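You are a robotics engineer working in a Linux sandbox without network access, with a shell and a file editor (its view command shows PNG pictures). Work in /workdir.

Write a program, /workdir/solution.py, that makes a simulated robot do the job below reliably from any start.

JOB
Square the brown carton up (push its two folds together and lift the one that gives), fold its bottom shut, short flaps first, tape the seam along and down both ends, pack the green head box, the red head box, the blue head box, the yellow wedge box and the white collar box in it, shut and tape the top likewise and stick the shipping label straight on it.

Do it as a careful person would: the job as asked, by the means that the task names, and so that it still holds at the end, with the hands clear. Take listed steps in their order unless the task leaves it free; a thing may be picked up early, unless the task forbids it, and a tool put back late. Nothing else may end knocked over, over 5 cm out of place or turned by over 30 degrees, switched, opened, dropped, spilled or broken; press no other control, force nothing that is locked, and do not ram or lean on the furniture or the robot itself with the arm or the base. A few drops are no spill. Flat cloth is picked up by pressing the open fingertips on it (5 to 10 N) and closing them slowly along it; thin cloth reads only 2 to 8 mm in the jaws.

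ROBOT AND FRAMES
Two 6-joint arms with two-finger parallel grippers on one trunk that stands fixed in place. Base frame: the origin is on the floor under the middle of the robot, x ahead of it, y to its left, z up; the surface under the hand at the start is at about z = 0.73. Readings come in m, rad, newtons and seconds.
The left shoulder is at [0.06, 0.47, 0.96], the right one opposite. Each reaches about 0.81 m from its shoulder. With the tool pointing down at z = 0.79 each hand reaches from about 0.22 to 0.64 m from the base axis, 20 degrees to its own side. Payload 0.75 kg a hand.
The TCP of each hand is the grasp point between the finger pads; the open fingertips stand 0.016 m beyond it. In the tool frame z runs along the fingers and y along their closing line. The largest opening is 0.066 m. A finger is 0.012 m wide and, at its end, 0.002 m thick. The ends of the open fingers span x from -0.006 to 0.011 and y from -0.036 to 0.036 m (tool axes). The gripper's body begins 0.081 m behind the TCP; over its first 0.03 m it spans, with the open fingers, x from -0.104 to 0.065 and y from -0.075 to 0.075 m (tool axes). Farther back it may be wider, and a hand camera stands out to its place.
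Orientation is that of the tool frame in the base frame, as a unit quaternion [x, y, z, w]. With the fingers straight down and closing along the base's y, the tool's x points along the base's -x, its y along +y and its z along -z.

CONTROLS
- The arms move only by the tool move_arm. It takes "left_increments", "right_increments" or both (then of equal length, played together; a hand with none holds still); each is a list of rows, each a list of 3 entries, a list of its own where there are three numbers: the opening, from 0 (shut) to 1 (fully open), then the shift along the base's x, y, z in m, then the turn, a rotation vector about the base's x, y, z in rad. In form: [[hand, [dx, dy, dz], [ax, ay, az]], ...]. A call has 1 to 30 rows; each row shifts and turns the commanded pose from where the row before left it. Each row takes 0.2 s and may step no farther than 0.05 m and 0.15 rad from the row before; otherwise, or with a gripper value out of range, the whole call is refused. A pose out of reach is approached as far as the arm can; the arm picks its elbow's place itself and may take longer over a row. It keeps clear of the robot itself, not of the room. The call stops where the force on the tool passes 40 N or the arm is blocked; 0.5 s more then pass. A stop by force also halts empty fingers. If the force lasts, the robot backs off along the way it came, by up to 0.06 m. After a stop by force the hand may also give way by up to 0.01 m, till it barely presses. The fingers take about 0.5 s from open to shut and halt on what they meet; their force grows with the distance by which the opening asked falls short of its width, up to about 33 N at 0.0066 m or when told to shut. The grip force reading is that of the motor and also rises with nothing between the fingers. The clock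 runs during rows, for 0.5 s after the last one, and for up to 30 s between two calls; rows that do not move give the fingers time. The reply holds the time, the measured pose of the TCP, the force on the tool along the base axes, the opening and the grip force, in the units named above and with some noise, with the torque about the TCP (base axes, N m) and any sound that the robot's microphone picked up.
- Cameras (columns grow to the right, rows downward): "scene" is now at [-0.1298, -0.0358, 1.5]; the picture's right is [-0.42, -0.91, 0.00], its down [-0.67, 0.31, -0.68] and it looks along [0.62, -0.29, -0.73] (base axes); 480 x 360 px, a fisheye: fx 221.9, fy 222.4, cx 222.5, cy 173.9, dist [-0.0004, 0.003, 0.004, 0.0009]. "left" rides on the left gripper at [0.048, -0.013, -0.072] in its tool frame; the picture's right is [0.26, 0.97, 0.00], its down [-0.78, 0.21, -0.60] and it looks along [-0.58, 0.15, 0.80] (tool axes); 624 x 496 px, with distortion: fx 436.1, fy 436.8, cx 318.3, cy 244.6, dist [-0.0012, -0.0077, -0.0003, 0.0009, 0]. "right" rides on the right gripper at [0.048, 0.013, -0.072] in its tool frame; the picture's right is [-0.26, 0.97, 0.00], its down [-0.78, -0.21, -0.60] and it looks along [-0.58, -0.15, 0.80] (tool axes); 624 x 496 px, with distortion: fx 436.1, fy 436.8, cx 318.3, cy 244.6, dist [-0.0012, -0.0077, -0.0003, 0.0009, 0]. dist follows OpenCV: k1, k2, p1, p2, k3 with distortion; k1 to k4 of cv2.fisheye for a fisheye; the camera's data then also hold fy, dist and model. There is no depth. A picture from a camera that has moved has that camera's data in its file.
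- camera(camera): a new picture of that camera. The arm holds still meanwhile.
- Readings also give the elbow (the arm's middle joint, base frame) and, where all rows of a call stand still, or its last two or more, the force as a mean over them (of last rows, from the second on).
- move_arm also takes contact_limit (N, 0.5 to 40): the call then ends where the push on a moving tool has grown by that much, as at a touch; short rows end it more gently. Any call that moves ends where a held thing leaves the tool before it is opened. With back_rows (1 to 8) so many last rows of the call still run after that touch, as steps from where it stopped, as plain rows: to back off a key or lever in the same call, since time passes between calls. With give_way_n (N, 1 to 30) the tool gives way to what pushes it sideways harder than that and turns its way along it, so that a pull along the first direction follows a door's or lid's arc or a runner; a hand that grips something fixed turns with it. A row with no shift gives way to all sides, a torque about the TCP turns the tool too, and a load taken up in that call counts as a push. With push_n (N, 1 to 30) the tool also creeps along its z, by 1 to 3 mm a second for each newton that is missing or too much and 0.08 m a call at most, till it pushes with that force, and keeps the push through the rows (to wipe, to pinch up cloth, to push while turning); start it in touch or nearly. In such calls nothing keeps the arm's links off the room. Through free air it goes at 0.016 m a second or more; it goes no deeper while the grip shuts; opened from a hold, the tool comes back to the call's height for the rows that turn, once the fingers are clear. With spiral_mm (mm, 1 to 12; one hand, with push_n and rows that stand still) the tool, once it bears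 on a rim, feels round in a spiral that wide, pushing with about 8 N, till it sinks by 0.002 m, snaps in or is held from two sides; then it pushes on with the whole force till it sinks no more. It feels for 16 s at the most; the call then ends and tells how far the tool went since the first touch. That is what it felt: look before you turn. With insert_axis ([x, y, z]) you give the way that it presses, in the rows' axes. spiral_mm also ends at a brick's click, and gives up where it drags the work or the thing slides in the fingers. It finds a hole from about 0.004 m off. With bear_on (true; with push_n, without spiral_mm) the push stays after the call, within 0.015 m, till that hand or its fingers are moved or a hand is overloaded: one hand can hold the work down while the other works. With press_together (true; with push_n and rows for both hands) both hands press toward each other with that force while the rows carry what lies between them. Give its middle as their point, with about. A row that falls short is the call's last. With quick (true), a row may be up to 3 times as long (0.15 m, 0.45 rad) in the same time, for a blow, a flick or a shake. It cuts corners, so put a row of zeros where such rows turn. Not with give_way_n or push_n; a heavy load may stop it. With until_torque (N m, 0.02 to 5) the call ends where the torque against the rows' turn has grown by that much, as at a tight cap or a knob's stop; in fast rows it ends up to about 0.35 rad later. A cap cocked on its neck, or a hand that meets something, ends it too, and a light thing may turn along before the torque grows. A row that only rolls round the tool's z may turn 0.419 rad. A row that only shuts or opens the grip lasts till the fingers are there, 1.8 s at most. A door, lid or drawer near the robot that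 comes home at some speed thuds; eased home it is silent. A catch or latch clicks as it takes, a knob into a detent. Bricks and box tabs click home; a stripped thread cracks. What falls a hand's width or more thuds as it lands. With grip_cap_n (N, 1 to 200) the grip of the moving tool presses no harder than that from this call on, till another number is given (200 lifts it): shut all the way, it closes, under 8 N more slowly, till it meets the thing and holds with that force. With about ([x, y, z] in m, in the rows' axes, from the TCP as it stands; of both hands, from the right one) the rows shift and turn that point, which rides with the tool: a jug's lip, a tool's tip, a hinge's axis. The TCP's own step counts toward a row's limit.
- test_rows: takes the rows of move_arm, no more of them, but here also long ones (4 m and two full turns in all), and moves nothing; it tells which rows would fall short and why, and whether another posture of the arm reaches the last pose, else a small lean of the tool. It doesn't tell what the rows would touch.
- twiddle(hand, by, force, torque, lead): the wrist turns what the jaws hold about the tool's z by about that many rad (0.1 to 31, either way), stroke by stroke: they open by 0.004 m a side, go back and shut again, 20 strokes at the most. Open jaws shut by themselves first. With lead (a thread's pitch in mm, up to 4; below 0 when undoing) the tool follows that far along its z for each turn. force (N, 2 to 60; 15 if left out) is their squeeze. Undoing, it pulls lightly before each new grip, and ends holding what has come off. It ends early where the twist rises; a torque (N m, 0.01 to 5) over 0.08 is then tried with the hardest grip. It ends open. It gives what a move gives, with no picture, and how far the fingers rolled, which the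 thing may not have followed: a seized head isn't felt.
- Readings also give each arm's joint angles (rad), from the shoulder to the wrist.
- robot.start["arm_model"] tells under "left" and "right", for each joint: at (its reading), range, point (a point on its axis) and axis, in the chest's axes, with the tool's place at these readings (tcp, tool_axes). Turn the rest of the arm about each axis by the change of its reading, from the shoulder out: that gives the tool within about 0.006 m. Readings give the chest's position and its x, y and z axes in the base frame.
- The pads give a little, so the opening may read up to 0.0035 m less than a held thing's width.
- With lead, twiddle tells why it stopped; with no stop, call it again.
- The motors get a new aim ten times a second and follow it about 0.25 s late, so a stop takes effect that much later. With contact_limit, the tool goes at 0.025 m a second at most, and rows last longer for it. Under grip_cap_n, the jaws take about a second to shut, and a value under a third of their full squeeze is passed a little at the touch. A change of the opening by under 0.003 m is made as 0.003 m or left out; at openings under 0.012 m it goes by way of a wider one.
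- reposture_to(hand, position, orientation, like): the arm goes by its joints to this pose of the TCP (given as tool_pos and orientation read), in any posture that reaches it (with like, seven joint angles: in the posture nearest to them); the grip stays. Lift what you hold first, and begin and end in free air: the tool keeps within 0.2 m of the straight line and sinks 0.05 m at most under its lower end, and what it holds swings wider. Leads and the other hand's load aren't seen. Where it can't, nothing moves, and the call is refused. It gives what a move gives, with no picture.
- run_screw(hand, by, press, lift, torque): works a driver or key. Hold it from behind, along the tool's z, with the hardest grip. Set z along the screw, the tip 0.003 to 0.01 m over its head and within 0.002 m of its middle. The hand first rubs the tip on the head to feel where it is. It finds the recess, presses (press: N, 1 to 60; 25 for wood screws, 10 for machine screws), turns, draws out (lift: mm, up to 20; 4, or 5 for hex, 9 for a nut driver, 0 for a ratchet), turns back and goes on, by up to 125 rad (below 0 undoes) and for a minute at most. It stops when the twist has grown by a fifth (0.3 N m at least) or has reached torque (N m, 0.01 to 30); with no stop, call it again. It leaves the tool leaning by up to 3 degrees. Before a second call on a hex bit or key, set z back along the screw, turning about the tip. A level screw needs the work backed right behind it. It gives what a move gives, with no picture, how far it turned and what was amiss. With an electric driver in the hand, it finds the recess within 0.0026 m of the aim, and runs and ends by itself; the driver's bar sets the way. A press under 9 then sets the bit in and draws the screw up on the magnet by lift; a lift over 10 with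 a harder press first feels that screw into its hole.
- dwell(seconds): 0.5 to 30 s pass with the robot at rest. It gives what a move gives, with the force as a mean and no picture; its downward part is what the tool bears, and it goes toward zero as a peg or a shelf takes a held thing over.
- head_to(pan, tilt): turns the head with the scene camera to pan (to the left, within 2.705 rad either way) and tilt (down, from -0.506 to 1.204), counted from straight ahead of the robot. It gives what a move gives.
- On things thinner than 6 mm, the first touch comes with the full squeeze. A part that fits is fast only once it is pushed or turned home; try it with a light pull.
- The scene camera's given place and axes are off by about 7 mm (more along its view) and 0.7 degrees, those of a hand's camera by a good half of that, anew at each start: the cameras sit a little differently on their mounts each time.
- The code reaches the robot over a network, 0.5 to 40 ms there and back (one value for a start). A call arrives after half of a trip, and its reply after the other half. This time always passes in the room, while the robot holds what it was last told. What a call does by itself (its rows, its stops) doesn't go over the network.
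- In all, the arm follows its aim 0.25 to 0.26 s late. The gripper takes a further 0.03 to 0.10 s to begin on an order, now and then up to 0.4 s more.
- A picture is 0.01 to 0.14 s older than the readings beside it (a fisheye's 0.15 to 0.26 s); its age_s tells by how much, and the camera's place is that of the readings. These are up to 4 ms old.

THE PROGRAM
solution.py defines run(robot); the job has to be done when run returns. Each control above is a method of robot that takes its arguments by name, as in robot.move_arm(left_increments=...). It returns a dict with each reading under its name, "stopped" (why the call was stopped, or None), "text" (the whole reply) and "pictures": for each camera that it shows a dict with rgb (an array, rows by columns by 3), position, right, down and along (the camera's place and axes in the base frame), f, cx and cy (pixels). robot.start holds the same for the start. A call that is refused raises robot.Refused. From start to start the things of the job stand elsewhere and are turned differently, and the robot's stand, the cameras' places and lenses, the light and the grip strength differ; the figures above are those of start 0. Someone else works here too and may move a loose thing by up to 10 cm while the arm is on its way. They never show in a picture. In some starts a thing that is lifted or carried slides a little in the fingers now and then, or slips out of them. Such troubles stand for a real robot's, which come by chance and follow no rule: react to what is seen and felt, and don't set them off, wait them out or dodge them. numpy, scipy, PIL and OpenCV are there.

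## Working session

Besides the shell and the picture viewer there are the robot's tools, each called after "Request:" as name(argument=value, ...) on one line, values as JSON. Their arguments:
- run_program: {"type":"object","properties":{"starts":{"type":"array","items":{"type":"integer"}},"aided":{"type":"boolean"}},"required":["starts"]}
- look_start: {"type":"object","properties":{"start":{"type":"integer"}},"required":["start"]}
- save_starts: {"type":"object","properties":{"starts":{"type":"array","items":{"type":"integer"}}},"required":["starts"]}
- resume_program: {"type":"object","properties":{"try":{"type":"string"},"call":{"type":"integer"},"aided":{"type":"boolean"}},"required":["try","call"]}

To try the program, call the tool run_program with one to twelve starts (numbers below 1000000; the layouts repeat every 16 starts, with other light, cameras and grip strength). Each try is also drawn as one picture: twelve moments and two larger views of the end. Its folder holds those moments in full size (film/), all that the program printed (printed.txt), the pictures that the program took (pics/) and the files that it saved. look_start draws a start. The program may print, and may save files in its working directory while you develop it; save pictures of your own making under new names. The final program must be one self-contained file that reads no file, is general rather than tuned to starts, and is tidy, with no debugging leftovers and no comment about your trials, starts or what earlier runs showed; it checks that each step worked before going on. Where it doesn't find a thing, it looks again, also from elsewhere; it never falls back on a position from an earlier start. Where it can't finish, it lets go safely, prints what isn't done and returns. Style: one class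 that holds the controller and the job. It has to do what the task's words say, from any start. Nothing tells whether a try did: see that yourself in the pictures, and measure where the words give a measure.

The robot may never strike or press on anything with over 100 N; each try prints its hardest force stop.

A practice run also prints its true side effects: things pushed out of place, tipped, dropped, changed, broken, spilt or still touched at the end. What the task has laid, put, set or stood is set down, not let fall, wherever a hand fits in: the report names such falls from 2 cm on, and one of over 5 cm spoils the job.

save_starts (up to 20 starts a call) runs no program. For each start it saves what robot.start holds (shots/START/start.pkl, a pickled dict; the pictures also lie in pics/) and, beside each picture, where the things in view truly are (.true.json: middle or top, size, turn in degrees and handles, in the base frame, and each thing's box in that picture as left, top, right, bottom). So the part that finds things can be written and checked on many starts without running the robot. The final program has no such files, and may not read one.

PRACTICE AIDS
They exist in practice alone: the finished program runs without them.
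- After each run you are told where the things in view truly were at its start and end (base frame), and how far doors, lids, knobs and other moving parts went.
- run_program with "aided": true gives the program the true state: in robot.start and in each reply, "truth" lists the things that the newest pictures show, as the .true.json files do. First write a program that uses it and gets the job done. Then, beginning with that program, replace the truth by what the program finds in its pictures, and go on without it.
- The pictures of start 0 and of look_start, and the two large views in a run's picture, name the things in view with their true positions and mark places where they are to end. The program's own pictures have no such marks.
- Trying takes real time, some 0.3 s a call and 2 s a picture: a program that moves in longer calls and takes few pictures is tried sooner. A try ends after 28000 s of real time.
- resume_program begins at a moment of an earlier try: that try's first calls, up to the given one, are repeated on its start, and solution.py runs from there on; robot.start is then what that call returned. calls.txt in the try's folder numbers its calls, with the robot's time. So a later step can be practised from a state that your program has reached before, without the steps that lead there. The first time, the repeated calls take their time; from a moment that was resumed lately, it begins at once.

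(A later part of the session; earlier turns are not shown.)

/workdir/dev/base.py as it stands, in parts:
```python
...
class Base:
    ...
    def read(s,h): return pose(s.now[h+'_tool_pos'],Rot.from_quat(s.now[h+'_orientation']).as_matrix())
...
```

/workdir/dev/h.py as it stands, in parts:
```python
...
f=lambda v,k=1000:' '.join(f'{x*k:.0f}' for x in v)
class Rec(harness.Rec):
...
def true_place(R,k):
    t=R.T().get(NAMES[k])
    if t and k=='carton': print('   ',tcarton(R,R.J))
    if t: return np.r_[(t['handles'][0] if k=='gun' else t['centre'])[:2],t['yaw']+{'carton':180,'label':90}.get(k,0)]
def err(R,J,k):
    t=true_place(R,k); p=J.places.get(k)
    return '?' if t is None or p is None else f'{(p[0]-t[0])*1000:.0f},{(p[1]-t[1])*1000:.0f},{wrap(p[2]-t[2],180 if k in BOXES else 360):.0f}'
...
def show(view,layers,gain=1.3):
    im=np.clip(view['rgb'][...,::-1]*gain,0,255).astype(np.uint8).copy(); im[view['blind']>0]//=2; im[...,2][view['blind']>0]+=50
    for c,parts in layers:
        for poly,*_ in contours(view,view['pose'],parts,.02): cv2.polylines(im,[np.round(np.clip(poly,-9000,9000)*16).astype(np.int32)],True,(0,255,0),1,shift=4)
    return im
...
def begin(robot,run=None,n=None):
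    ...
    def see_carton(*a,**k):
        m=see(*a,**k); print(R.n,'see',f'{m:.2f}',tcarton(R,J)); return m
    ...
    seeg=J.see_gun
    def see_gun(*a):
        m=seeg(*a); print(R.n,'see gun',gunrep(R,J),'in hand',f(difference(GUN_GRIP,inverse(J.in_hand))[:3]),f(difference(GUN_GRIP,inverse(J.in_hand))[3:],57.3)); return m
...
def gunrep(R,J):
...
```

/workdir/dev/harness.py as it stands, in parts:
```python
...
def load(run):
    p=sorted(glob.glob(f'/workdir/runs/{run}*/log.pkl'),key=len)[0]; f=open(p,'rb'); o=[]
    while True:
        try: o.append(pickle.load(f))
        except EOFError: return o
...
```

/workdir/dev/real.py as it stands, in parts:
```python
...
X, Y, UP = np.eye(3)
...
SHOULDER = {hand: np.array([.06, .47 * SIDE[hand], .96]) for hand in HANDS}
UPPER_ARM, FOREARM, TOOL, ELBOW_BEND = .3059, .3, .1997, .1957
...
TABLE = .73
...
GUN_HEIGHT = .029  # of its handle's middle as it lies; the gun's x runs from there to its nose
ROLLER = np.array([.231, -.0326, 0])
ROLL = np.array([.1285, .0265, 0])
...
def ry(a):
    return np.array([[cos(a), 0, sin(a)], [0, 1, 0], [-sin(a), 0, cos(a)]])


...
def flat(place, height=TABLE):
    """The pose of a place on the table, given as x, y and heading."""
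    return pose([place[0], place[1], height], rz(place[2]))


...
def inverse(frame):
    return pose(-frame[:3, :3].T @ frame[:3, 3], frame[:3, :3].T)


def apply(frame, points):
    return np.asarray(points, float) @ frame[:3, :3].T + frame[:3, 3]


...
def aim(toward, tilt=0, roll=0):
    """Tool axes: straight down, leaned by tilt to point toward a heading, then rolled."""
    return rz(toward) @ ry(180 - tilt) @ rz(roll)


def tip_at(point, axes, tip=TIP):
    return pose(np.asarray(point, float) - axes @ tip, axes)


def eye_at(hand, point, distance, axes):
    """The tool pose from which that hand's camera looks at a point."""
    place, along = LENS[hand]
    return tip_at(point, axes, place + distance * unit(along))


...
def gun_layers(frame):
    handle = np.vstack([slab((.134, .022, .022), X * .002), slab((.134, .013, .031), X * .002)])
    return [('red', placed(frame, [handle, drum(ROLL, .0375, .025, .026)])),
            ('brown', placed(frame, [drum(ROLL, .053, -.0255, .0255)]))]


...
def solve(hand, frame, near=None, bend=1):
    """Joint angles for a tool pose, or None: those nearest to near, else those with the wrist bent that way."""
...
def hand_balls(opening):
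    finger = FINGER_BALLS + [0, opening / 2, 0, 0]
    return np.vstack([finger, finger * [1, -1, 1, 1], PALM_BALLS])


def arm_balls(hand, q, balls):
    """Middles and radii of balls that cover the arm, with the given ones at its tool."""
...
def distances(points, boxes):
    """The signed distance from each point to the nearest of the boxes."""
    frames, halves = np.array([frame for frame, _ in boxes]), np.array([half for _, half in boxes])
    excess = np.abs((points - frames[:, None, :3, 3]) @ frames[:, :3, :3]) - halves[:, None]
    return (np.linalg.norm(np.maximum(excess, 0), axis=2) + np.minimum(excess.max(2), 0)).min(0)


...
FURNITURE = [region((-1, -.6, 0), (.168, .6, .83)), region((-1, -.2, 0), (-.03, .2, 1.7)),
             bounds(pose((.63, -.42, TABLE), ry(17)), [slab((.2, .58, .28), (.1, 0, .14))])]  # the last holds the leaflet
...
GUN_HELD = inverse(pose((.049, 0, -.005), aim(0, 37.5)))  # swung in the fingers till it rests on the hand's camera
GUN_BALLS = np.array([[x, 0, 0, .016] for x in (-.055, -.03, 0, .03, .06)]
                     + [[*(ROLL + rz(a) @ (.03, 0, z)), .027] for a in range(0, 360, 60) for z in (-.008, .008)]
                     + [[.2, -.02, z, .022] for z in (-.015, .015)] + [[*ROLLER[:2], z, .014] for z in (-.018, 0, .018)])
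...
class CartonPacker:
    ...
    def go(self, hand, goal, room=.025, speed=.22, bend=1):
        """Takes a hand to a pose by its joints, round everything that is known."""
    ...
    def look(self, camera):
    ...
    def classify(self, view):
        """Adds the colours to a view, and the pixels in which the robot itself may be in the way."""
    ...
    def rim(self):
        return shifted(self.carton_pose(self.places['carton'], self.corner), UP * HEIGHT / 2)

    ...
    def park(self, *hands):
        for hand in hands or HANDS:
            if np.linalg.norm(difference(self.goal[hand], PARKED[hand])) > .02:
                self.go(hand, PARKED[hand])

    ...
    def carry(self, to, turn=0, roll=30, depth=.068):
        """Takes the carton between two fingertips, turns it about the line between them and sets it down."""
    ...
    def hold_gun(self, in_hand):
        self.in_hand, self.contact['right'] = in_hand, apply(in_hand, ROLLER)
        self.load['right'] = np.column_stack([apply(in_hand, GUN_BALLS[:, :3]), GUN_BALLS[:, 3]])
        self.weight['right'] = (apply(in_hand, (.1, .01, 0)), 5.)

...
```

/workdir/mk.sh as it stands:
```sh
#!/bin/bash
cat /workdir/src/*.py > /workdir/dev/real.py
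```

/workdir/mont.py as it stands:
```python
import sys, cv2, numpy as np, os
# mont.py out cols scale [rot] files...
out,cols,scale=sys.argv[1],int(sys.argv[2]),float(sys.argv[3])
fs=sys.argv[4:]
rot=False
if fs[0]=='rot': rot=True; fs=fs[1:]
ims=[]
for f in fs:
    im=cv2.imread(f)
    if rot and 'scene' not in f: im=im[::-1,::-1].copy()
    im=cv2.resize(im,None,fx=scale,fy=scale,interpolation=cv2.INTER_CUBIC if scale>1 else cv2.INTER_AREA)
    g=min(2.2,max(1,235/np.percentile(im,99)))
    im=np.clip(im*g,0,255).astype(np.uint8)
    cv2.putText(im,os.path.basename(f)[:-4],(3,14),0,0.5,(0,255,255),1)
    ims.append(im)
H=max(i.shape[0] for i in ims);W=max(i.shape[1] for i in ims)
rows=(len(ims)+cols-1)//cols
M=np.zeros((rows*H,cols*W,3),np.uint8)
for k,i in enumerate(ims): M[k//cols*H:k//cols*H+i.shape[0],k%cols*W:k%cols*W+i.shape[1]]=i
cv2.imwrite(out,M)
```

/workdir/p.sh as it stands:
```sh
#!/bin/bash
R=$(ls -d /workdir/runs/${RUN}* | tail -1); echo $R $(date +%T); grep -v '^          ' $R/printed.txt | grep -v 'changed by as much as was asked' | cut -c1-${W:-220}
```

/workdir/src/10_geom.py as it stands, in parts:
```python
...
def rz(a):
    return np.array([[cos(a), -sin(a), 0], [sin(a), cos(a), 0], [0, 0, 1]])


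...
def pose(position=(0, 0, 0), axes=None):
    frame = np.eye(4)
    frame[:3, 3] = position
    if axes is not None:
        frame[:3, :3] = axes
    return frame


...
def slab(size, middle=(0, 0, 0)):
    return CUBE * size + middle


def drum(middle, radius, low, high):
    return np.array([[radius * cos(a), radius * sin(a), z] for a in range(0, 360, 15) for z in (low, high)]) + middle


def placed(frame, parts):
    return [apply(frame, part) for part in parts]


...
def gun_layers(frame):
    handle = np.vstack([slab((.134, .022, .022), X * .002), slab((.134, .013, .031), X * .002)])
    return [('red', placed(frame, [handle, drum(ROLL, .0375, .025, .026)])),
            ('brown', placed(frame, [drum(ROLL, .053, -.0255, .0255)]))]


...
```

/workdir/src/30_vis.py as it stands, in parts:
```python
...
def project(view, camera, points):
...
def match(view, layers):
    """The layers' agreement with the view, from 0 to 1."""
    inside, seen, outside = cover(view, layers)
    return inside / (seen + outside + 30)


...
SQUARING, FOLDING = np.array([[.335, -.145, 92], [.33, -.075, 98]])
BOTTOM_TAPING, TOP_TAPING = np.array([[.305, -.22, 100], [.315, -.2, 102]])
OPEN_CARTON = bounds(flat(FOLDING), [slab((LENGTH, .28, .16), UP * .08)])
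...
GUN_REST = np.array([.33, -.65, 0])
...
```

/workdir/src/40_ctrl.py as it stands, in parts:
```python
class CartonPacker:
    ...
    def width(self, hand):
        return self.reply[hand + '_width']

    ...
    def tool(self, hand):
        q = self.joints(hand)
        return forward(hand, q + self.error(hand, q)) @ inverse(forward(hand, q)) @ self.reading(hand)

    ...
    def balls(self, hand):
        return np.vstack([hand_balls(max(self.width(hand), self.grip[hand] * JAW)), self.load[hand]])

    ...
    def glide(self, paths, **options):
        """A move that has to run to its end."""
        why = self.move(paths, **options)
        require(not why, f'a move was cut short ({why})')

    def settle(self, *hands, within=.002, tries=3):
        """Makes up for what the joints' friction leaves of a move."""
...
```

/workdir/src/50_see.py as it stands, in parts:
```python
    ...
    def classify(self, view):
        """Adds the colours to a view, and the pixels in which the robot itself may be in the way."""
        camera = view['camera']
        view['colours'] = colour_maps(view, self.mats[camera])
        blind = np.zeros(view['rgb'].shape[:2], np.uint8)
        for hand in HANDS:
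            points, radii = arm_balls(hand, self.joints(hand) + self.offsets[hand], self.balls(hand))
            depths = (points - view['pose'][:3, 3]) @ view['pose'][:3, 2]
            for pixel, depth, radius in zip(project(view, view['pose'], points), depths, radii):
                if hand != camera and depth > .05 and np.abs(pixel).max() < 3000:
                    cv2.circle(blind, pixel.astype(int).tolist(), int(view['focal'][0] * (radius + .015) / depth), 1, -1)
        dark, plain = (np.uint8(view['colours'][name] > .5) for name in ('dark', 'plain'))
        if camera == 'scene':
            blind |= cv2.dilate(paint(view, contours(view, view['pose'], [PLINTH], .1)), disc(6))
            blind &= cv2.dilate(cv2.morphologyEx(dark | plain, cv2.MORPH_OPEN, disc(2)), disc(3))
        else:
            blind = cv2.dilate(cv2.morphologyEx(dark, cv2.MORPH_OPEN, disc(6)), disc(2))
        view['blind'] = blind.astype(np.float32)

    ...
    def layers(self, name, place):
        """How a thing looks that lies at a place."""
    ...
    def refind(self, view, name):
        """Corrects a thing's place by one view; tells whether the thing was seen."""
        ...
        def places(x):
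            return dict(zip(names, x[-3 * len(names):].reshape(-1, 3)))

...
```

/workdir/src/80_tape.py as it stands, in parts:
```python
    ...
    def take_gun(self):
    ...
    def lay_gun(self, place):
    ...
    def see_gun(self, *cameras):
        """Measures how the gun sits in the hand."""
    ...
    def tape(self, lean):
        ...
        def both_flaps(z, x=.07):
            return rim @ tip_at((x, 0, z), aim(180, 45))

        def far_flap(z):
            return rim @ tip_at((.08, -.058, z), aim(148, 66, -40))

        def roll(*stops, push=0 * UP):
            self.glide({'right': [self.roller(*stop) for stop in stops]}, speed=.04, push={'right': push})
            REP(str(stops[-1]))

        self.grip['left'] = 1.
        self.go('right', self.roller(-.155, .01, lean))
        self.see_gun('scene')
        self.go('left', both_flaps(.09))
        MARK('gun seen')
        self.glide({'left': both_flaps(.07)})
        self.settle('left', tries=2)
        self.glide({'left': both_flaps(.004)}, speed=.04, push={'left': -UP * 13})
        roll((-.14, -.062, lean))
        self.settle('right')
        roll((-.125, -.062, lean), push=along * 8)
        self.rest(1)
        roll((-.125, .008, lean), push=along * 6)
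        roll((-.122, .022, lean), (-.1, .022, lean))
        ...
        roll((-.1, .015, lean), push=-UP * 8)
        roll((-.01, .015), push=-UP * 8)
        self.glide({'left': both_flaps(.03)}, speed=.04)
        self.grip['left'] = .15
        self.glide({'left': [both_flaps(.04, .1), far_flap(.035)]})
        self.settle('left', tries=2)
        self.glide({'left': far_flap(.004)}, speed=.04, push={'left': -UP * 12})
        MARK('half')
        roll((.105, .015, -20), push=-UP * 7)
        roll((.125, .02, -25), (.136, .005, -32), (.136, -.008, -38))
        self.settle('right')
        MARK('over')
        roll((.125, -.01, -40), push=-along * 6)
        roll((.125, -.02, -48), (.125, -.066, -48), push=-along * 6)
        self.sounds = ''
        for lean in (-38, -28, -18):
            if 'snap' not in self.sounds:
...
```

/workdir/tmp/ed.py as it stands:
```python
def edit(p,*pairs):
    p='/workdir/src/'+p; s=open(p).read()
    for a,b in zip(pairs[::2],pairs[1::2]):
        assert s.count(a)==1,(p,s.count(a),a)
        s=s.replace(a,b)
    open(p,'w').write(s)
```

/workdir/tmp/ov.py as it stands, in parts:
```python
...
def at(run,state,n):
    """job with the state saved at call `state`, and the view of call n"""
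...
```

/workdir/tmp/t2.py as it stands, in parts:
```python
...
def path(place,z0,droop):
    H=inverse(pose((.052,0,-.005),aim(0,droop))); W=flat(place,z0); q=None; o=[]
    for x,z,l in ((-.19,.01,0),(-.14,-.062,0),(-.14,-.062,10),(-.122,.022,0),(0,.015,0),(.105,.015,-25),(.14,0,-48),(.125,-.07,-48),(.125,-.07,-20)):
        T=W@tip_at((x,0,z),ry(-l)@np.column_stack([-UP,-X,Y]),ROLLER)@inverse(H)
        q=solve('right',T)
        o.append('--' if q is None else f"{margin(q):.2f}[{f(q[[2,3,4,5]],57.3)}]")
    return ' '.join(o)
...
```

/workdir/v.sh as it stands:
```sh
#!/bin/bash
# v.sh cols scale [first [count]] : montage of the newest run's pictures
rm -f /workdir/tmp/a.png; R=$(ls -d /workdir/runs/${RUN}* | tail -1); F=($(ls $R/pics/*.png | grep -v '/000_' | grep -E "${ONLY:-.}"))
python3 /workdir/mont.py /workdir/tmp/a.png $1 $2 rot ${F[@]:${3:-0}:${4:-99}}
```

```bash
cd /workdir/tmp; cat > t7.py <<'P'
import sys; sys.path.insert(0,'/workdir/dev')
from h import *
H=GUN_HELD; load=np.column_stack([apply(H,GUN_BALLS[:,:3]),GUN_BALLS[:,3]])
def stops(pn,pf): return [(-.15,.01,pn),(-.14,-.06,pn),(-.125,-.06,pn),(-.125,-.03,pn),(-.125,.008,pn),(-.1,.015,pn),(-.01,.015,-8),(.105,.015,-25),(.132,.0,pf+8),(.132,-.008,pf),(.126,-.035,pf),(.126,-.06,pf)]
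def ev(place,z0,pn,pf,sh=148,roll=-40,tilt=66):
    W=flat(place,z0); q=None; far=9; q5=999; lim=999; ob=9; arms=9; gun=9
    Ts=[W@tip_at((.07,0,.002),aim(180,45)),W@tip_at((.08,-.058,.002),aim(sh,tilt,roll))]
    left=min(.594-np.linalg.norm(T[:3,3]-T[:3,2]*TOOL-SHOULDER['left']) for T in Ts)
    if left<0: return -99,0,0,0,0,0,0
    LB=[arm_balls('left',solve('left',T),hand_balls(w)) for T,w in zip(Ts,(.066,.01))]
    for x,z,l in stops(pn,pf):
        T=W@tip_at((x,0,z),ry(-l)@np.column_stack([-UP,-X,Y]),ROLLER)@inverse(H)
        far=min(far,.594-np.linalg.norm(T[:3,3]-T[:3,2]*TOOL-SHOULDER['right']))
        r=solve('right',T)
        if r is None: continue
        if q is not None: r[[3,5]]+=2*np.pi*np.round((q-r)[[3,5]]/2/np.pi)
        q=r; q5=min(q5,np.degrees(q[4])); lim=min(lim,175-np.abs(np.degrees(q[[3,5]])).max(),178-np.degrees(q[2]),np.degrees(q[1]+1.815),126-np.degrees(q[4]))
        p,rad=arm_balls('right',q,hand_balls(.022)); ob=min(ob,(distances(p,FURNITURE)-rad).min())
        P,Rr=LB[int(x>0)]; arms=min(arms,(np.linalg.norm(p[:,None]-P,axis=2)-rad[:,None]-Rr).min())
        g=apply(T,load[:,:3]); gun=min(gun,(np.linalg.norm(g[:,None]-P,axis=2)-load[:,3:]-Rr).min())
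    return far*1000,q5,lim,left*1000,ob*1000,arms*1000,gun*1000
def score(e): return min(e[0]/10,(e[1]-8)/3,e[2]/7,e[3]/10,e[4]/10)
def job(a):
    z0,pn,pf,sh=a
    res=sorted(((score(ev((x,y,h),z0,pn,pf,sh)),x,y,h) for x in (.29,.305,.32,.335,.35) for y in (-.29,-.27,-.25,-.23,-.21) for h in range(94,112,3)),reverse=True)
    return '\n'.join(f"{z0} near{pn} far{pf} side{sh} {np.round(b,3)} {np.round(ev(b[1:],z0,pn,pf,sh))}" for b in res[:2])
if __name__=='__main__':
 from multiprocessing import Pool
 for r in Pool(2).map(job,[(z0,pn,pf,sh) for z0 in (.902,.828) for pn in (-4,-8) for pf in (-54,) for sh in (148,156)]): print(r)
 for sh in (148,156,164):
  for roll in (-20,-40,-60,-80): print(sh,roll,np.round(ev((.32,-.23,102),.828,-6,-54,sh,roll)))
P
python3 t7.py
```

```text
0.902 near-4 far-54 side148 [  1.464   0.29   -0.21  106.   ] [15. 26. 12. 82. 28. 53. 10.]
0.902 near-4 far-54 side148 [  1.375   0.29   -0.23  103.   ] [22. 28. 10. 53. 36. 53. 10.]
0.902 near-4 far-54 side156 [ 1.89  0.29 -0.25 97.  ] [19. 34. 17. 34. 51. 44. -4.]
0.902 near-4 far-54 side156 [ 1.782  0.305 -0.25  97.   ] [18. 31. 15. 25. 58. 44. -4.]
0.902 near-8 far-54 side148 [  2.387   0.29   -0.25  100.   ] [30. 36. 20. 24. 45. 53. 10.]
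0.902 near-8 far-54 side148 [  2.217   0.29   -0.23  103.   ] [22. 34. 21. 53. 36. 53. 10.]
0.902 near-8 far-54 side156 [  2.89   0.29  -0.25 100.  ] [30. 36. 20. 47. 45. 44. -4.]
0.902 near-8 far-54 side156 [  2.492   0.305  -0.25  100.   ] [29. 32. 17. 38. 51. 44. -4.]
0.828 near-4 far-54 side148 [  2.372   0.29   -0.23  100.   ] [24. 20. 19. 39. 30. 53. 10.]
0.828 near-4 far-54 side148 [  2.308   0.305  -0.23  100.   ] [23. 17. 21. 30. 30. 53. 10.]
0.828 near-4 far-54 side156 [ 2.42   0.305 -0.25  97.   ] [31. 17. 19. 24. 32. 44. -4.]
0.828 near-4 far-54 side156 [ 2.4   0.29 -0.25 97.  ] [32. 21. 17. 33. 30. 44. -4.]
0.828 near-8 far-54 side148 [  2.952   0.32   -0.23  103.   ] [35. 18. 25. 34. 30. 53. 10.]
0.828 near-8 far-54 side148 [  2.952   0.305  -0.23  103.   ] [35. 20. 23. 43. 30. 53. 10.]
0.828 near-8 far-54 side156 [  2.952   0.32   -0.23  103.   ] [35. 18. 25. 56. 30. 44. -4.]
0.828 near-8 far-54 side156 [  2.952   0.305  -0.23  103.   ] [35. 20. 23. 66. 30. 44. -4.]
148 -20 [30. 15. 24. 30. 30. 46.  8.]
148 -40 [30. 15. 24. 29. 30. 53. 10.]
148 -60 [30. 15. 24. 29. 30. 59. 16.]
148 -80 [30. 15. 24. 28. 30. 59. 10.]
156 -20 [30. 15. 24. 53. 30. 38. -7.]
156 -40 [30. 15. 24. 52. 30. 44. -4.]
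156 -60 [30. 15. 24. 52. 30. 57.  2.]
156 -80 [30. 15. 24. 51. 30. 57. -4.]
164 -20 [ 30.  15.  24.  64.  30.  34. -21.]
164 -40 [ 30.  15.  24.  64.  30.  40. -18.]
164 -60 [ 30.  15.  24.  64.  30.  42. -11.]
164 -80 [ 30.  15.  24.  64.  30.  42. -17.]
```

```bash
cd /workdir/tmp; python3 - <<'P'
from ed import edit
edit('30_vis.py',"[[.305, -.22, 100], [.315, -.2, 102]]","[[.29, -.245, 100], [.305, -.235, 101]]")
s=open('/workdir/src/80_tape.py').read()
a=s.index("        roll((.105, .015, -20)"); 
s=s[:a]+'''        roll((.105, .015, -25), push=-UP * 7)
        roll((.122, .019, -33), (.132, .006, -45), (.132, -.008, -52))
        self.settle('right')
        MARK('over')
        roll((.125, -.009, -53), push=-along * 5)
        roll((.125, -.025, -54), push=-along * 5)
        roll((.125, -.06, -55), push=-along * 5)
        MARK('down')
        roll((.15, -.055, -50), (.16, .0, -35))
        roll((.15, .04, -20))
        roll((.12, .08, -10))
        self.glide({'left': far_flap(.06)})
'''
s=s.replace("aim(148, 66, -40)","aim(150, 66, -58)")
open('/workdir/src/80_tape.py','w').write(s)
P
cd ..; cat > dev/x.py <<'P'
from h import *
def run(robot):
    R,J,mark,rep=begin(robot,'066_start1',224)
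    J.carry(BOTTOM_TAPING); mark('carried')
    J.take_gun(); mark('gun')
    J.tape(-7); mark('taped')
    J.lay_gun(GUN_REST); J.grip['left']=1; J.park(); J.see_carton()
    W=J.rim()
    J.go('left',eye_at('left',apply(W,(.11,0,-.02)),.2,W[:3,:3]@aim(180,25))); J.look('left')
    J.go('right',eye_at('right',apply(W,(-.11,0,-.02)),.2,W[:3,:3]@aim(0,25))); J.look('right'); mark('end')
P
./mk.sh; python3 dev/dr.py
```

```text
dry ok 111.99999999999999
```

Request:
resume_program(try="066_start1", call=224, aided=true)

```text
start 1: the program ran to its end; ended at 493 s after 58 calls; force stops 0; side effects: none; picture: runs/071_start1/film.png
truly, at the start (base frame, m): brown carton middle [0.399, -0.112, 0.732], turned -81.0 degrees; green head box middle [0.565, 0.11, 0.745], turned -137.0 degrees; brown carton inside top [0.357, -0.118, 0.808], turned -81.0 degrees; red head box middle [0.257, 0.096, 0.746], turned 177.0 degrees; blue head box middle [0.283, 0.256, 0.747], turned -116.0 degrees; yellow wedge box middle [0.432, 0.091, 0.745], turned -81.0 degrees; white collar box middle [0.49, 0.265, 0.744], turned -105.0 degrees; shipping label middle [0.575, -0.041, 0.805], turned -110.0 degrees; brown carton back wall middle [0.423, -0.26, 0.741], turned to 178.0 degrees (shut 90.0, open 0.0); brown carton back bottom flap middle [0.338, -0.273, 0.741], turned to 0.0 degrees (shut 90.0, open 0.0); brown carton front bottom flap middle [0.314, -0.125, 0.732], turned to 0.0 degrees (shut 90.0, open 0.0); brown carton left wall middle [0.393, -0.077, 0.738], turned to 2.0 degrees (shut 90.0, open 0.0); brown carton left bottom flap middle [0.312, -0.09, 0.738], turned to 0.0 degrees (shut 90.0, open 0.0); brown carton back top flap middle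 [0.508, -0.246, 0.741], turned to 0.0 degrees (shut 90.0, open 0.0); brown carton front top flap middle [0.484, -0.098, 0.732], turned to 0.0 degrees (shut 90.0, open 0.0); brown carton left top flap middle [0.475, -0.064, 0.738], turned to 0.0 degrees (shut 90.0, open 0.0)
truly, at the end (base frame, m): brown carton middle [0.217, -0.258, 0.854], turned -79.0 degrees; brown carton inside top [0.293, -0.243, 0.896], turned -79.0 degrees; red head box middle [0.349, 0.185, 0.746], turned -150.0 degrees; blue head box middle [0.283, 0.256, 0.747], turned -116.0 degrees; yellow wedge box middle [0.448, 0.16, 0.745], turned -120.0 degrees; white collar box middle [0.49, 0.265, 0.744], turned -105.0 degrees; shipping label middle [0.575, -0.041, 0.805], turned -110.0 degrees; brown carton right wall middle [0.315, -0.355, 0.854], turned to 88.2 degrees (shut 90.0, open 0.0); brown carton left wall middle [0.272, -0.136, 0.854], turned to 88.2 degrees (shut 90.0, open 0.0); brown carton left bottom flap middle [0.278, -0.173, 0.895], turned to 95.3 degrees (shut 90.0, open 0.0); brown carton right bottom flap middle [0.308, -0.318, 0.894], turned to 97.0 degrees (shut 90.0, open 0.0); brown carton right top flap middle [0.315, -0.355, 0.772], turned to -0.0 degrees (shut 90.0, open 0.0); brown carton left top flap middle [0.272, -0.136, 0.772], turned to 0.0 degrees (shut 90.0, open 0.0); brown carton front bottom flap middle [0.248, -0.252, 0.925], turned to 53.3 degrees (shut 90.0, open 0.0); brown carton back bottom flap middle [0.339, -0.239, 0.925], turned to 53.4 degrees (shut 90.0, open 0.0); brown carton back wall middle [0.369, -0.233, 0.854], turned to 91.8 degrees (shut 90.0, open 0.0)
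truly, parts that move: brown carton back wall turns from 90 (shut) to 0 (open) degrees: 178 at the start, 89.7 to 178 on the way, 91.8 at the end; brown carton back bottom flap turns from 90 (shut) to 0 (open) degrees: 0 at the start, 0 to 90.5 on the way, 53.4 at the end; brown carton front bottom flap turns from 90 (shut) to 0 (open) degrees: 0 at the start, 0 to 90.4 on the way, 53.3 at the end; brown carton left wall turns from 90 (shut) to 0 (open) degrees: 2 at the start, 2 to 90.3 on the way, 88.2 at the end; brown carton left bottom flap turns from 90 (shut) to 0 (open) degrees: 0 at the start, 0 to 95.4 on the way, 95.3 at the end; brown carton back top flap turns from 90 (shut) to 0 (open) degrees: 0 at the start, 0 to 0 on the way, 0 at the end; brown carton front top flap turns from 90 (shut) to 0 (open) degrees: 0 at the start, 0 to 1.3 on the way, 0.5 at the end; brown carton left top flap turns from 90 (shut) to 0 (open) degrees: 0 at the start, 0 to 0 on the way, 0 at the end
 -36) psi-58 ax(2 100 -2) est-true(-14 2 -19) held(44 -3 -7 a-2 -38 -1)
== down @265 t=450.1 real=149
266 (0.16, 0.0, -35) L(337 -152 912) e(1 2 6) F(-3 4 20) w6 R(269 7 1084) e(-1 1 -3) F(0 10 -2) w22 | roller(174 -4 21) psi-36 ax(0 100 -3) est-true(-10 5 -23) held(46 -2 -6 a-1 -39 -1)
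267 (0.15, 0.04, -20) L(337 -152 912) e(1 2 6) F(-3 4 20) w6 R(280 -51 1141) e(-1 3 -2) F(1 6 -2) w22 | roller(161 -5 62) psi-21 ax(2 100 -3) est-true(-6 5 -24) held(46 -1 -6 a-2 -39 -0)
268 (0.12, 0.08, -10) L(337 -152 912) e(1 2 6) F(-3 3 20) w6 R(290 -117 1185) e(-2 2 -2) F(1 5 -2) w22 | roller(128 -1 102) psi-11 ax(-1 100 -2) est-true(-2 3 -24) held(46 -0 -5 a0 -39 -1)
== taped @269 t=460.2 real=170
273 laid L(338 -153 966) e(1 1 4) F(1 -1 -1) w9 R(388 -651 741) e(5 -1 3) F(2 1 1) w22 | roller(-481 -191 -145) psi-84 ax(-1 -2 100) est-true(-5 -4 -88) held(47 -1 -2 a-1 -12 -1)
278 see 0.94 true(293 -245 855 h101 c88 t1) b[? 97 ? ?] err(-1 1 -1 h-1) est c94 [53 92 53 92]
== end @282 t=493.1 real=215
                                                                                                                                                                                                                                                                                                                                                                                                                                                                                                                                                                                                                                                                                                                                                                                                                                                                                                                                                                                                                                                                                                                                                                                                                                                                                                                                                                                                                                                                                                                                                            .
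```

```bash
cd /workdir; W=260 ./p.sh | sed 's/L([^R]*R(/R(/' | head -32; ./v.sh 2 0.9 5
```

```text
/workdir/runs/071_start1 15:47:56
229 squeezed R(314 -186 833) e(1 1 -1) F(-1 -12 -0) w0 | true(314 -73 854 h93 c87 t0) b[53 97 53 95] err(-1 1 -0 h-3) est c88 [53 92 53 92]
230 down R(309 -356 832) e(-1 2 2) F(0 -10 7) w0 | true(296 -243 855 h99 c87 t0) b[53 97 53 95] err(17 171 -1 h-10) est c88 [53 92 53 92]
233 see 0.93 true(294 -243 854 h100 c87 t0) b[53 97 53 95] err(-1 0 -0 h-0) est c93 [53 92 53 92]
== carried @233 t=384.3 real=27
235 refind gun right True 302 -529 1 err 0,0,-1
239 gripped R(356 -527 738) e(0 0 -0) F(-0 -1 3) w22 | roller(-317 -191 -143) psi90 ax(0 -0 100) est-true(4 14 -82) held(53 -0 -3 a0 -10 2)
240 swung R(397 -517 832) e(-0 1 -1) F(-0 -1 -8) w22 | roller(-308 -221 -133) psi8 ax(3 -46 89) est-true(-1 3 0) held(46 0 -5 a-0 -37 -0)
== gun @241 t=399.7 real=49
244 see gun roller(-157 -5 12) psi-7 ax(2 100 -2) est-true(-1 4 -28) held(49 -1 -3 a-1 -38 -0) in hand -33 -0 -2 -0 -27 -0
== gun seen @245 t=412.8 real=73
249 (-0.14, -0.062, -7) R(342 -385 1050) e(3 -0 5) F(0 -1 -2) w22 | roller(-135 -6 -30) psi-7 ax(-1 100 -2) est-true(-3 1 -28) held(49 -0 -4 a1 -38 -1)
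   [251] heard rip
251 (-0.125, -0.062, -7) R(334 -362 1045) e(-3 8 0) F(0 -6 -7) w24 | roller(-126 1 -36) psi-12 ax(-1 100 0) est-true(21 3 -25) held(48 3 -4 a-2 -38 -8)
   [253] heard rip
253 (-0.125, 0.008, -7) R(330 -356 1115) e(-7 13 0) F(-3 -0 -7) w22 | roller(-93 1 33) psi-3 ax(-1 100 -2) est-true(-3 7 -24) held(46 2 -4 a-1 -39 -0)
254 (-0.1, 0.022, -7) R(332 -347 1129) e(0 -1 0) F(-2 -2 -7) w22 | roller(-100 -6 46) psi-8 ax(2 100 -3) est-true(0 8 -24) held(46 -0 -4 a-1 -39 -1)
255 (-0.1, 0.015, -7) R(330 -347 1110) e(-2 -1 -11) F(1 0 -2) w22 | roller(-100 7 27) psi-8 ax(0 100 2) est-true(0 3 -23) held(44 -0 -5 a0 -38 -1)
   [256] heard snap
256 (-0.01, 0.015) R(318 -283 1104) e(-3 -2 -15) F(-1 -2 -7) w22 | roller(-18 7 22) psi-2 ax(1 100 2) est-true(4 6 -22) held(44 -0 -5 a-1 -39 -1)
== half @259 t=435.8 real=121
260 (0.105, 0.015, -25) R(281 -83 1104) e(-4 -2 -9) F(-0 -5 -5) w22 | roller(114 5 27) psi-26 ax(0 100 0) est-true(-6 5 -22) held(44 -0 -6 a-1 -39 -1)
261 (0.132, -0.008, -52) R(266 25 1046) e(-0 -2 2) F(1 -10 -6) w22 | roller(148 -2 14) psi-53 ax(1 100 -3) est-true(-13 4 -20) held(45 -3 -7 a-2 -39 -1)
== over @262 t=446.5 real=142
263 (0.125, -0.009, -53) R(272 19 1036) e(5 -4 -5) F(0 10 -3) w22 | roller(133 -4 10) psi-56 ax(3 100 -3) est-true(-14 2 -19) held(45 -3 -7 a-3 -38 -1)
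264 (0.125, -0.025, -54) R(273 20 1023) e(6 -5 1) F(-0 2 -2) w22 | roller(133 -6 -1) psi-57 ax(1 100 -4) est-true(-14 3 -19) held(45 -4 -7 a-2 -39 -1)
265 (0.125, -0.06, -55) R(272 23 985) e(6 -5 1) F(-0 1 -3) w22 | roller(134 -3 -36) psi-58 ax(2 100 -2) est-true(-14 2 -19) held(44 -3 -7 a-2 -38 -1)
== down @265 t=450.1 real=149
266 (0.16, 0.0, -35) R(269 7 1084) e(-1 1 -3) F(0 10 -2) w22 | roller(174 -4 21) psi-36 ax(0 100 -3) est-true(-10 5 -23) held(46 -2 -6 a-1 -39 -1)
267 (0.15, 0.04, -20) R(280 -51 1141) e(-1 3 -2) F(1 6 -2) w22 | roller(161 -5 62) psi-21 ax(2 100 -3) est-true(-6 5 -24) held(46 -1 -6 a-2 -39 -0)
268 (0.12, 0.08, -10) R(290 -117 1185) e(-2 2 -2) F(1 5 -2) w22 | roller(128 -1 102) psi-11 ax(-1 100 -2) est-true(-2 3 -24) held(46 -0 -5 a0 -39 -1)
== taped @269 t=460.2 real=170
```

View /workdir/tmp/a.png

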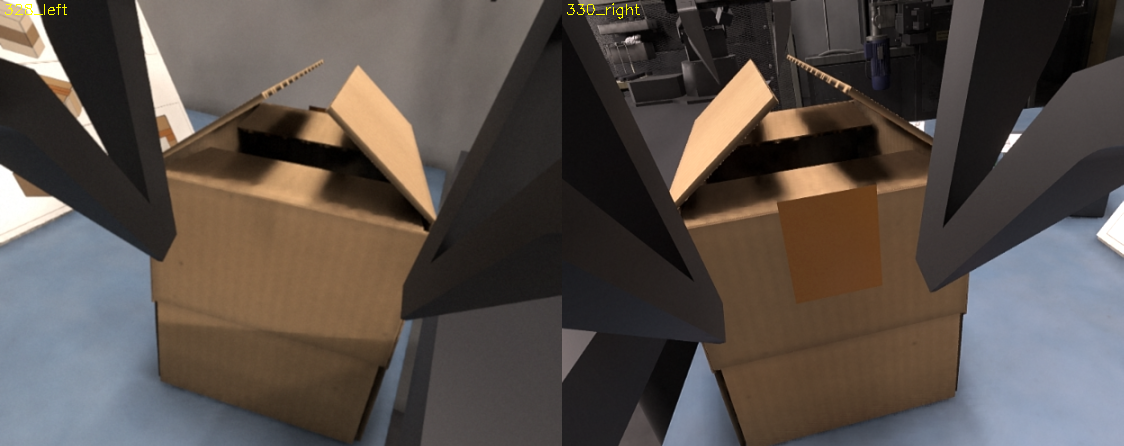

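```bash
cd /workdir/tmp; cat ov.py | head -30; cat > g1.py <<'P'
from ov import *
ims=[]
for run,st,n in (('071',241,244),('069',241,243),('068',233,246),('068',233,265)):
    try: J,R,view=at(run+'_start1',st,n)
    except Exception as e: print(run,e); continue
    J.hold_gun(GUN_HELD); J.classify(view); L=gun_layers(J.tool('right')@GUN_HELD)
    im=show(view,L); c=project(view,view['pose'],apply(J.tool('right')@GUN_HELD,[(.1,0,0)]))[0].astype(int)
    w=np.s_[c[1]-110:c[1]+110,c[0]-110:c[0]+110]
    m=np.dstack([view['colours']['brown'],view['colours']['tape'],view['colours']['red']])*255
    ims.append(np.vstack([cv2.resize(a[w].astype(np.uint8),None,fx=2,fy=2) for a in (im,m)]))
cv2.imwrite('a.png',np.hstack(ims))
P
python3 g1.py
```

```text
import sys; sys.path.insert(0,'/workdir/dev')
from h import *
class Fake:
    def __init__(s,r): s.start=r; s.pic=None
    def camera(s,camera): return s.pic
def at(run,state,n):
    """job with the state saved at call `state`, and the view of call n"""
    L={c[0]:c for c in load(run)}
    F=Fake(pickle.load(open('/workdir/shots/0/start.pkl','rb'))); J=CartonPacker(F)
    r,k=state if isinstance(state,tuple) else (run,state)
    J.__dict__.update(pickle.load(open(sorted(glob.glob(f'/workdir/runs/{r}*/state_{k}.pkl'),key=len)[0],'rb')))
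    F.pic=L[n][3]; prev=[m for m in L if m<n and 'left_tool_pos' in L[m][3]]
    if prev: J.reply=L[max(prev)][3]
    class T:
        truth=L[n][3].get('truth')
        def T(s): return {t['name']:t for t in s.truth or []}
    R=T(); R.J=J
    return J,R,J.look(L[n][2]['camera'])
```

View /workdir/tmp/a.png

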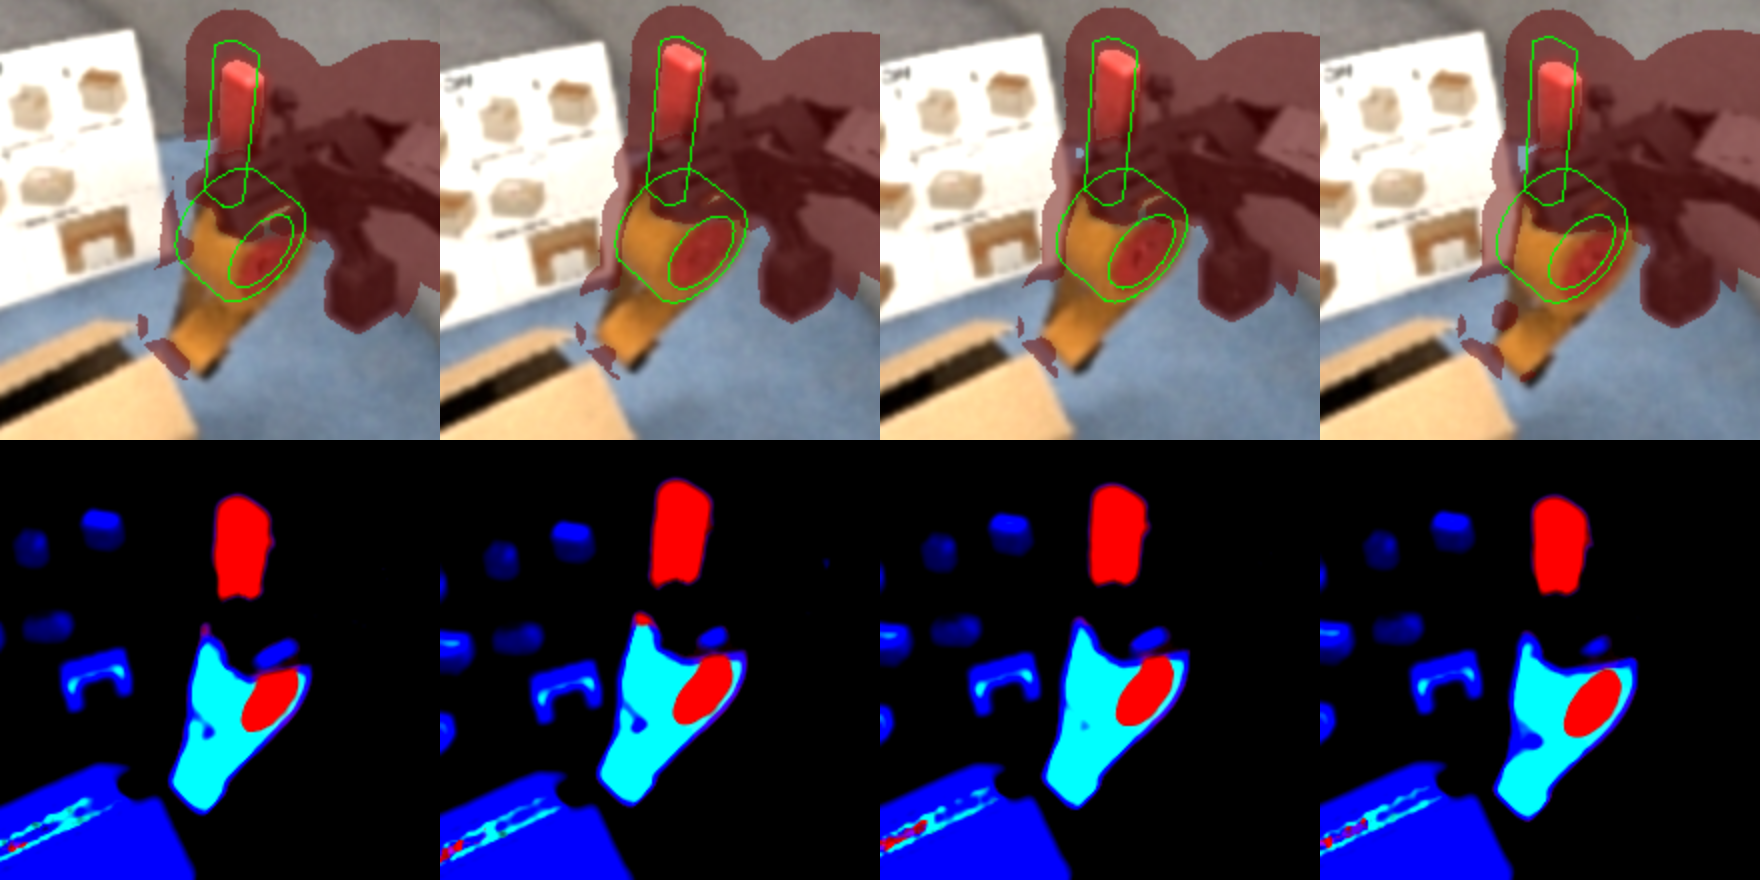

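```bash
cd /workdir/tmp; python3 - <<'P'
from ed import edit
edit('10_geom.py',"""    return [('red', placed(frame, [handle, drum(ROLL, .0375, .025, .026)])),
            ('brown', placed(frame, [drum(ROLL, .053, -.0255, .0255)]))]""","""    span = apply(pose((.197, .005, 0), rz(-64.5)), slab((.098, .001, .048)))
    return [('red', placed(frame, [handle, drum(ROLL, .0375, .025, .026)])),
            ('brown', placed(frame, [drum(ROLL, .053, -.0255, .0255), span, drum(ROLLER, .013, -.024, .024)]))]""")
edit('50_see.py',"self.offsets[hand], self.balls(hand))\n            depths","self.offsets[hand], hand_balls(self.width(hand)))\n            depths")
edit('80_tape.py',"""        self.see_gun('scene')
        self.go('left', both_flaps(.09))
""","""        self.go('left', both_flaps(.09))
        self.see_gun('scene')
""")
P
cd ..; ./mk.sh; cd tmp; cat > g1.py <<'P'
from ov import *
ims=[]
for run,st,n in (('069',241,243),('068',233,246),('071',233,235),('071',269,278)):
    try: J,R,view=at(run+'_start1',st,n)
    except Exception as e: print(run,e); continue
    if n in (243,246):
        J.hold_gun(GUN_HELD); J.classify(view); G=J.tool('right')@GUN_HELD
        J.see_gun('scene'); print(f(inverse(J.in_hand)[:3,3]),gunrep(R,J)); G=J.tool('right')@J.in_hand
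    else:
        J.places['gun']=true_place(R,'gun') if 0 else J.places.get('gun',GUN_REST); print(J.refind(view,'gun'),err(R,J,'gun'),match(view,J.layers('gun',J.places['gun']))); G=flat(J.places['gun'],TABLE+GUN_HEIGHT)
    L=gun_layers(G)
    im=show(view,L); c=project(view,view['pose'],apply(G,[(.1,0,0)]))[0].astype(int)
    w=np.s_[c[1]-110:c[1]+110,c[0]-110:c[0]+110] if view['camera']=='scene' else np.s_[::-1,::-1]
    ims.append(cv2.resize(im[w],(440,440)))
cv2.imwrite('a.png',np.hstack(ims))
P
python3 g1.py
```

```text
48 -0 -5 roller(-155 -6 18) psi-4 ax(-2 100 -2) est-true(-1 0 -2) held(50 -0 -4 a1 -37 -0)
43 -1 -6 roller(-158 -1 9) psi-5 ax(-3 100 -0) est-true(-2 1 -4) held(47 -0 -4 a2 -38 -1)
True 0,0,-1 0.7454979
True 1,-1,-0 0.69925153
```

View /workdir/tmp/a.png

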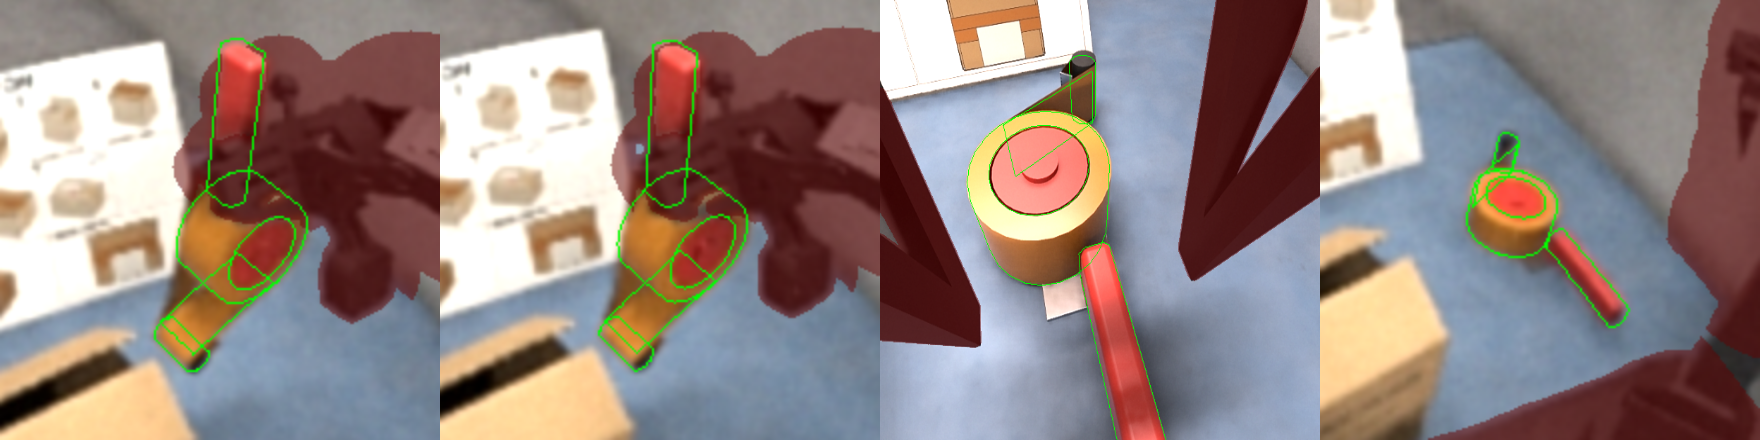

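```bash
cd /workdir; sed -i "s/begin(robot,'066_start1',224)/begin(robot,'071_start1',241)/; /J.carry/d; /J.take_gun/d" dev/x.py; python3 dev/dr.py; sed -i 's/^R=.*$/&/' p.sh; cat > q.sh <<'P'
#!/bin/bash
W=260 /workdir/p.sh | sed 's/L([^R]*R(/R(/; s/ held(.*//' | grep -v '^#' | tail -${1:-40}
P
chmod +x q.sh; sed -i 's/^    def see_gun(\*a):/    def see_gun(*a):/' dev/h.py; grep -n "print(' '\*" -r dev/*.py solution.py; cat solution.py
```

```text
dry ok 84.79999999999998

dev/stub.py:7:    finally: print(' '*1500+'.')
solution.py:7:    finally: print(' '*1500+'.')
import sys; sys.dont_write_bytecode=True; sys.path.insert(0,'/workdir/dev')
def run(robot):
    import shutil,traceback; shutil.copy('/workdir/dev/x.py','x.py')
    import x
    try: x.run(robot)
    except Exception as e: print('FAILED',repr(e)[:300],[f'{f.name}:{f.lineno}' for f in traceback.extract_tb(e.__traceback__)][1:])
    finally: print(' '*1500+'.')
```

Request:
resume_program(try="071_start1", call=241, aided=true)

```text
start 1: the program ran to its end; ended at 493 s after 42 calls; force stops 0; side effects: none; picture: runs/072_start1/film.png
truly, at the start (base frame, m): brown carton middle [0.399, -0.112, 0.732], turned -81.0 degrees; green head box middle [0.565, 0.11, 0.745], turned -137.0 degrees; brown carton inside top [0.357, -0.118, 0.808], turned -81.0 degrees; red head box middle [0.257, 0.096, 0.746], turned 177.0 degrees; blue head box middle [0.283, 0.256, 0.747], turned -116.0 degrees; yellow wedge box middle [0.432, 0.091, 0.745], turned -81.0 degrees; white collar box middle [0.49, 0.265, 0.744], turned -105.0 degrees; shipping label middle [0.575, -0.041, 0.805], turned -110.0 degrees; brown carton back wall middle [0.423, -0.26, 0.741], turned to 178.0 degrees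 (shut 90.0, open 0.0); brown carton back bottom flap middle [0.338, -0.273, 0.741], turned to 0.0 degrees (shut 90.0, open 0.0); brown carton front bottom flap middle [0.314, -0.125, 0.732], turned to 0.0 degrees (shut 90.0, open 0.0); brown carton left wall middle [0.393, -0.077, 0.738], turned to 2.0 degrees (shut 90.0, open 0.0); brown carton left bottom flap middle [0.312, -0.09, 0.738], turned to 0.0 degrees (shut 90.0, open 0.0); brown carton back top flap middle [0.508, -0.246, 0.741], turned to 0.0 degrees (shut 90.0, open 0.0); brown carton front top flap middle [0.484, -0.098, 0.732], turned to 0.0 degrees (shut 90.0, open 0.0); brown carton left top flap middle [0.475, -0.064, 0.738], turned to 0.0 degrees (shut 90.0, open 0.0)
truly, at the end (base frame, m): brown carton middle [0.211, -0.256, 0.854], turned -72.0 degrees; green head box middle [0.551, 0.11, 0.745], turned 150.0 degrees; brown carton inside top [0.284, -0.232, 0.896], turned -72.0 degrees; red head box middle [0.349, 0.185, 0.746], turned -150.0 degrees; blue head box middle [0.283, 0.256, 0.747], turned -116.0 degrees; shipping label middle [0.575, -0.041, 0.805], turned -110.0 degrees; brown carton right wall middle [0.319, -0.341, 0.854], turned to 87.4 degrees (shut 90.0, open 0.0); brown carton left wall middle [0.25, -0.129, 0.854], turned to 87.4 degrees (shut 90.0, open 0.0); brown carton left bottom flap middle [0.261, -0.165, 0.895], turned to 95.3 degrees (shut 90.0, open 0.0); brown carton right bottom flap middle [0.309, -0.305, 0.894], turned to 96.1 degrees (shut 90.0, open 0.0); brown carton right top flap middle [0.319, -0.341, 0.772], turned to -0.0 degrees (shut 90.0, open 0.0); brown carton left top flap middle [0.25, -0.129, 0.772], turned to 0.0 degrees (shut 90.0, open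 0.0); brown carton front bottom flap middle [0.247, -0.244, 0.902], turned to 90.4 degrees (shut 90.0, open 0.0); brown carton back bottom flap middle [0.323, -0.226, 0.902], turned to 90.3 degrees (shut 90.0, open 0.0); brown carton back wall middle [0.359, -0.214, 0.854], turned to 92.6 degrees (shut 90.0, open 0.0); brown carton front top flap middle [0.211, -0.255, 0.768], turned to 0.6 degrees (shut 90.0, open 0.0)
truly, parts that move: brown carton back wall turns from 90 (shut) to 0 (open) degrees: 178 at the start, 89.7 to 178 on the way, 92.6 at the end; brown carton back bottom flap turns from 90 (shut) to 0 (open) degrees: 0 at the start, 0 to 90.5 on the way, 90.3 at the end; brown carton front bottom flap turns from 90 (shut) to 0 (open) degrees: 0 at the start, 0 to 90.5 on the way, 90.4 at the end; brown carton left wall turns from 90 (shut) to 0 (open) degrees: 2 at the start, 2 to 90.3 on the way, 87.4 at the end; brown carton left bottom flap turns from 90 (shut) to 0 (open) degrees: 0 at the start, 0 to 95.4 on the way, 95.3 at the end; brown carton back top flap turns from 90 (shut) to 0 (open) degrees: 0 at the start, 0 to 1.4 on the way, 1.4 at the end; brown carton front top flap turns from 90 (shut) to 0 (open) degrees: 0 at the start, 0 to 1.3 on the way, 0.6 at the end; brown carton left top flap turns from 90 (shut) to 0 (open) degrees: 0 at the start, 0 to 0 on the way, 0 at the end
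1 -66) psi-53 ax(7 100 0) est-true(-6 -6 5) held(47 -3 -7 a-0 -36 4)
== down @266 t=450.9 real=113
267 (0.16, 0.0, -35) L(343 -150 911) e(7 4 5) F(-1 3 20) w6 R(272 -6 1062) e(-0 3 -3) F(1 8 -3) w23 | roller(173 8 -9) psi-32 ax(4 100 2) est-true(-8 -5 3) held(47 -2 -6 a1 -36 3)
268 (0.15, 0.04, -20) L(343 -150 911) e(7 4 5) F(-1 3 21) w6 R(281 -60 1116) e(-1 3 -3) F(1 7 -2) w22 | roller(162 1 33) psi-18 ax(3 100 -2) est-true(-7 2 1) held(47 -2 -5 a0 -38 3)
269 (0.12, 0.08, -10) L(343 -150 911) e(7 4 5) F(-1 3 19) w6 R(293 -120 1159) e(-0 3 -2) F(0 5 -3) w22 | roller(131 4 75) psi-8 ax(-0 100 -0) est-true(-7 0 -0) held(47 -1 -5 a2 -38 2)
== taped @270 t=460.6 real=131
   [271] heard snap
274 laid L(337 -153 963) e(1 1 1) F(2 -1 -1) w9 R(389 -651 742) e(5 -1 3) F(1 0 1) w22 | roller(-513 -136 -145) psi-86 ax(-0 -2 100) est-true(3 18 -77) held(48 -0 -2 a-0 -12 -1)
279 see 0.93 true(285 -235 854 h108 c87 t0) b[? 96 ? ?] err(-1 1 -0 h-0) est c95 [53 92 53 92]
== end @283 t=493.4 real=173
                                                                                                                                                                                                                                                                                                                                                                                                                                                                                                                                                                                                                                                                                                                                                                                                                                                                                                                                                                                                                                                                                                                                                                                                                                                                                                                                                                                                                                                          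                                                                                                  .
```

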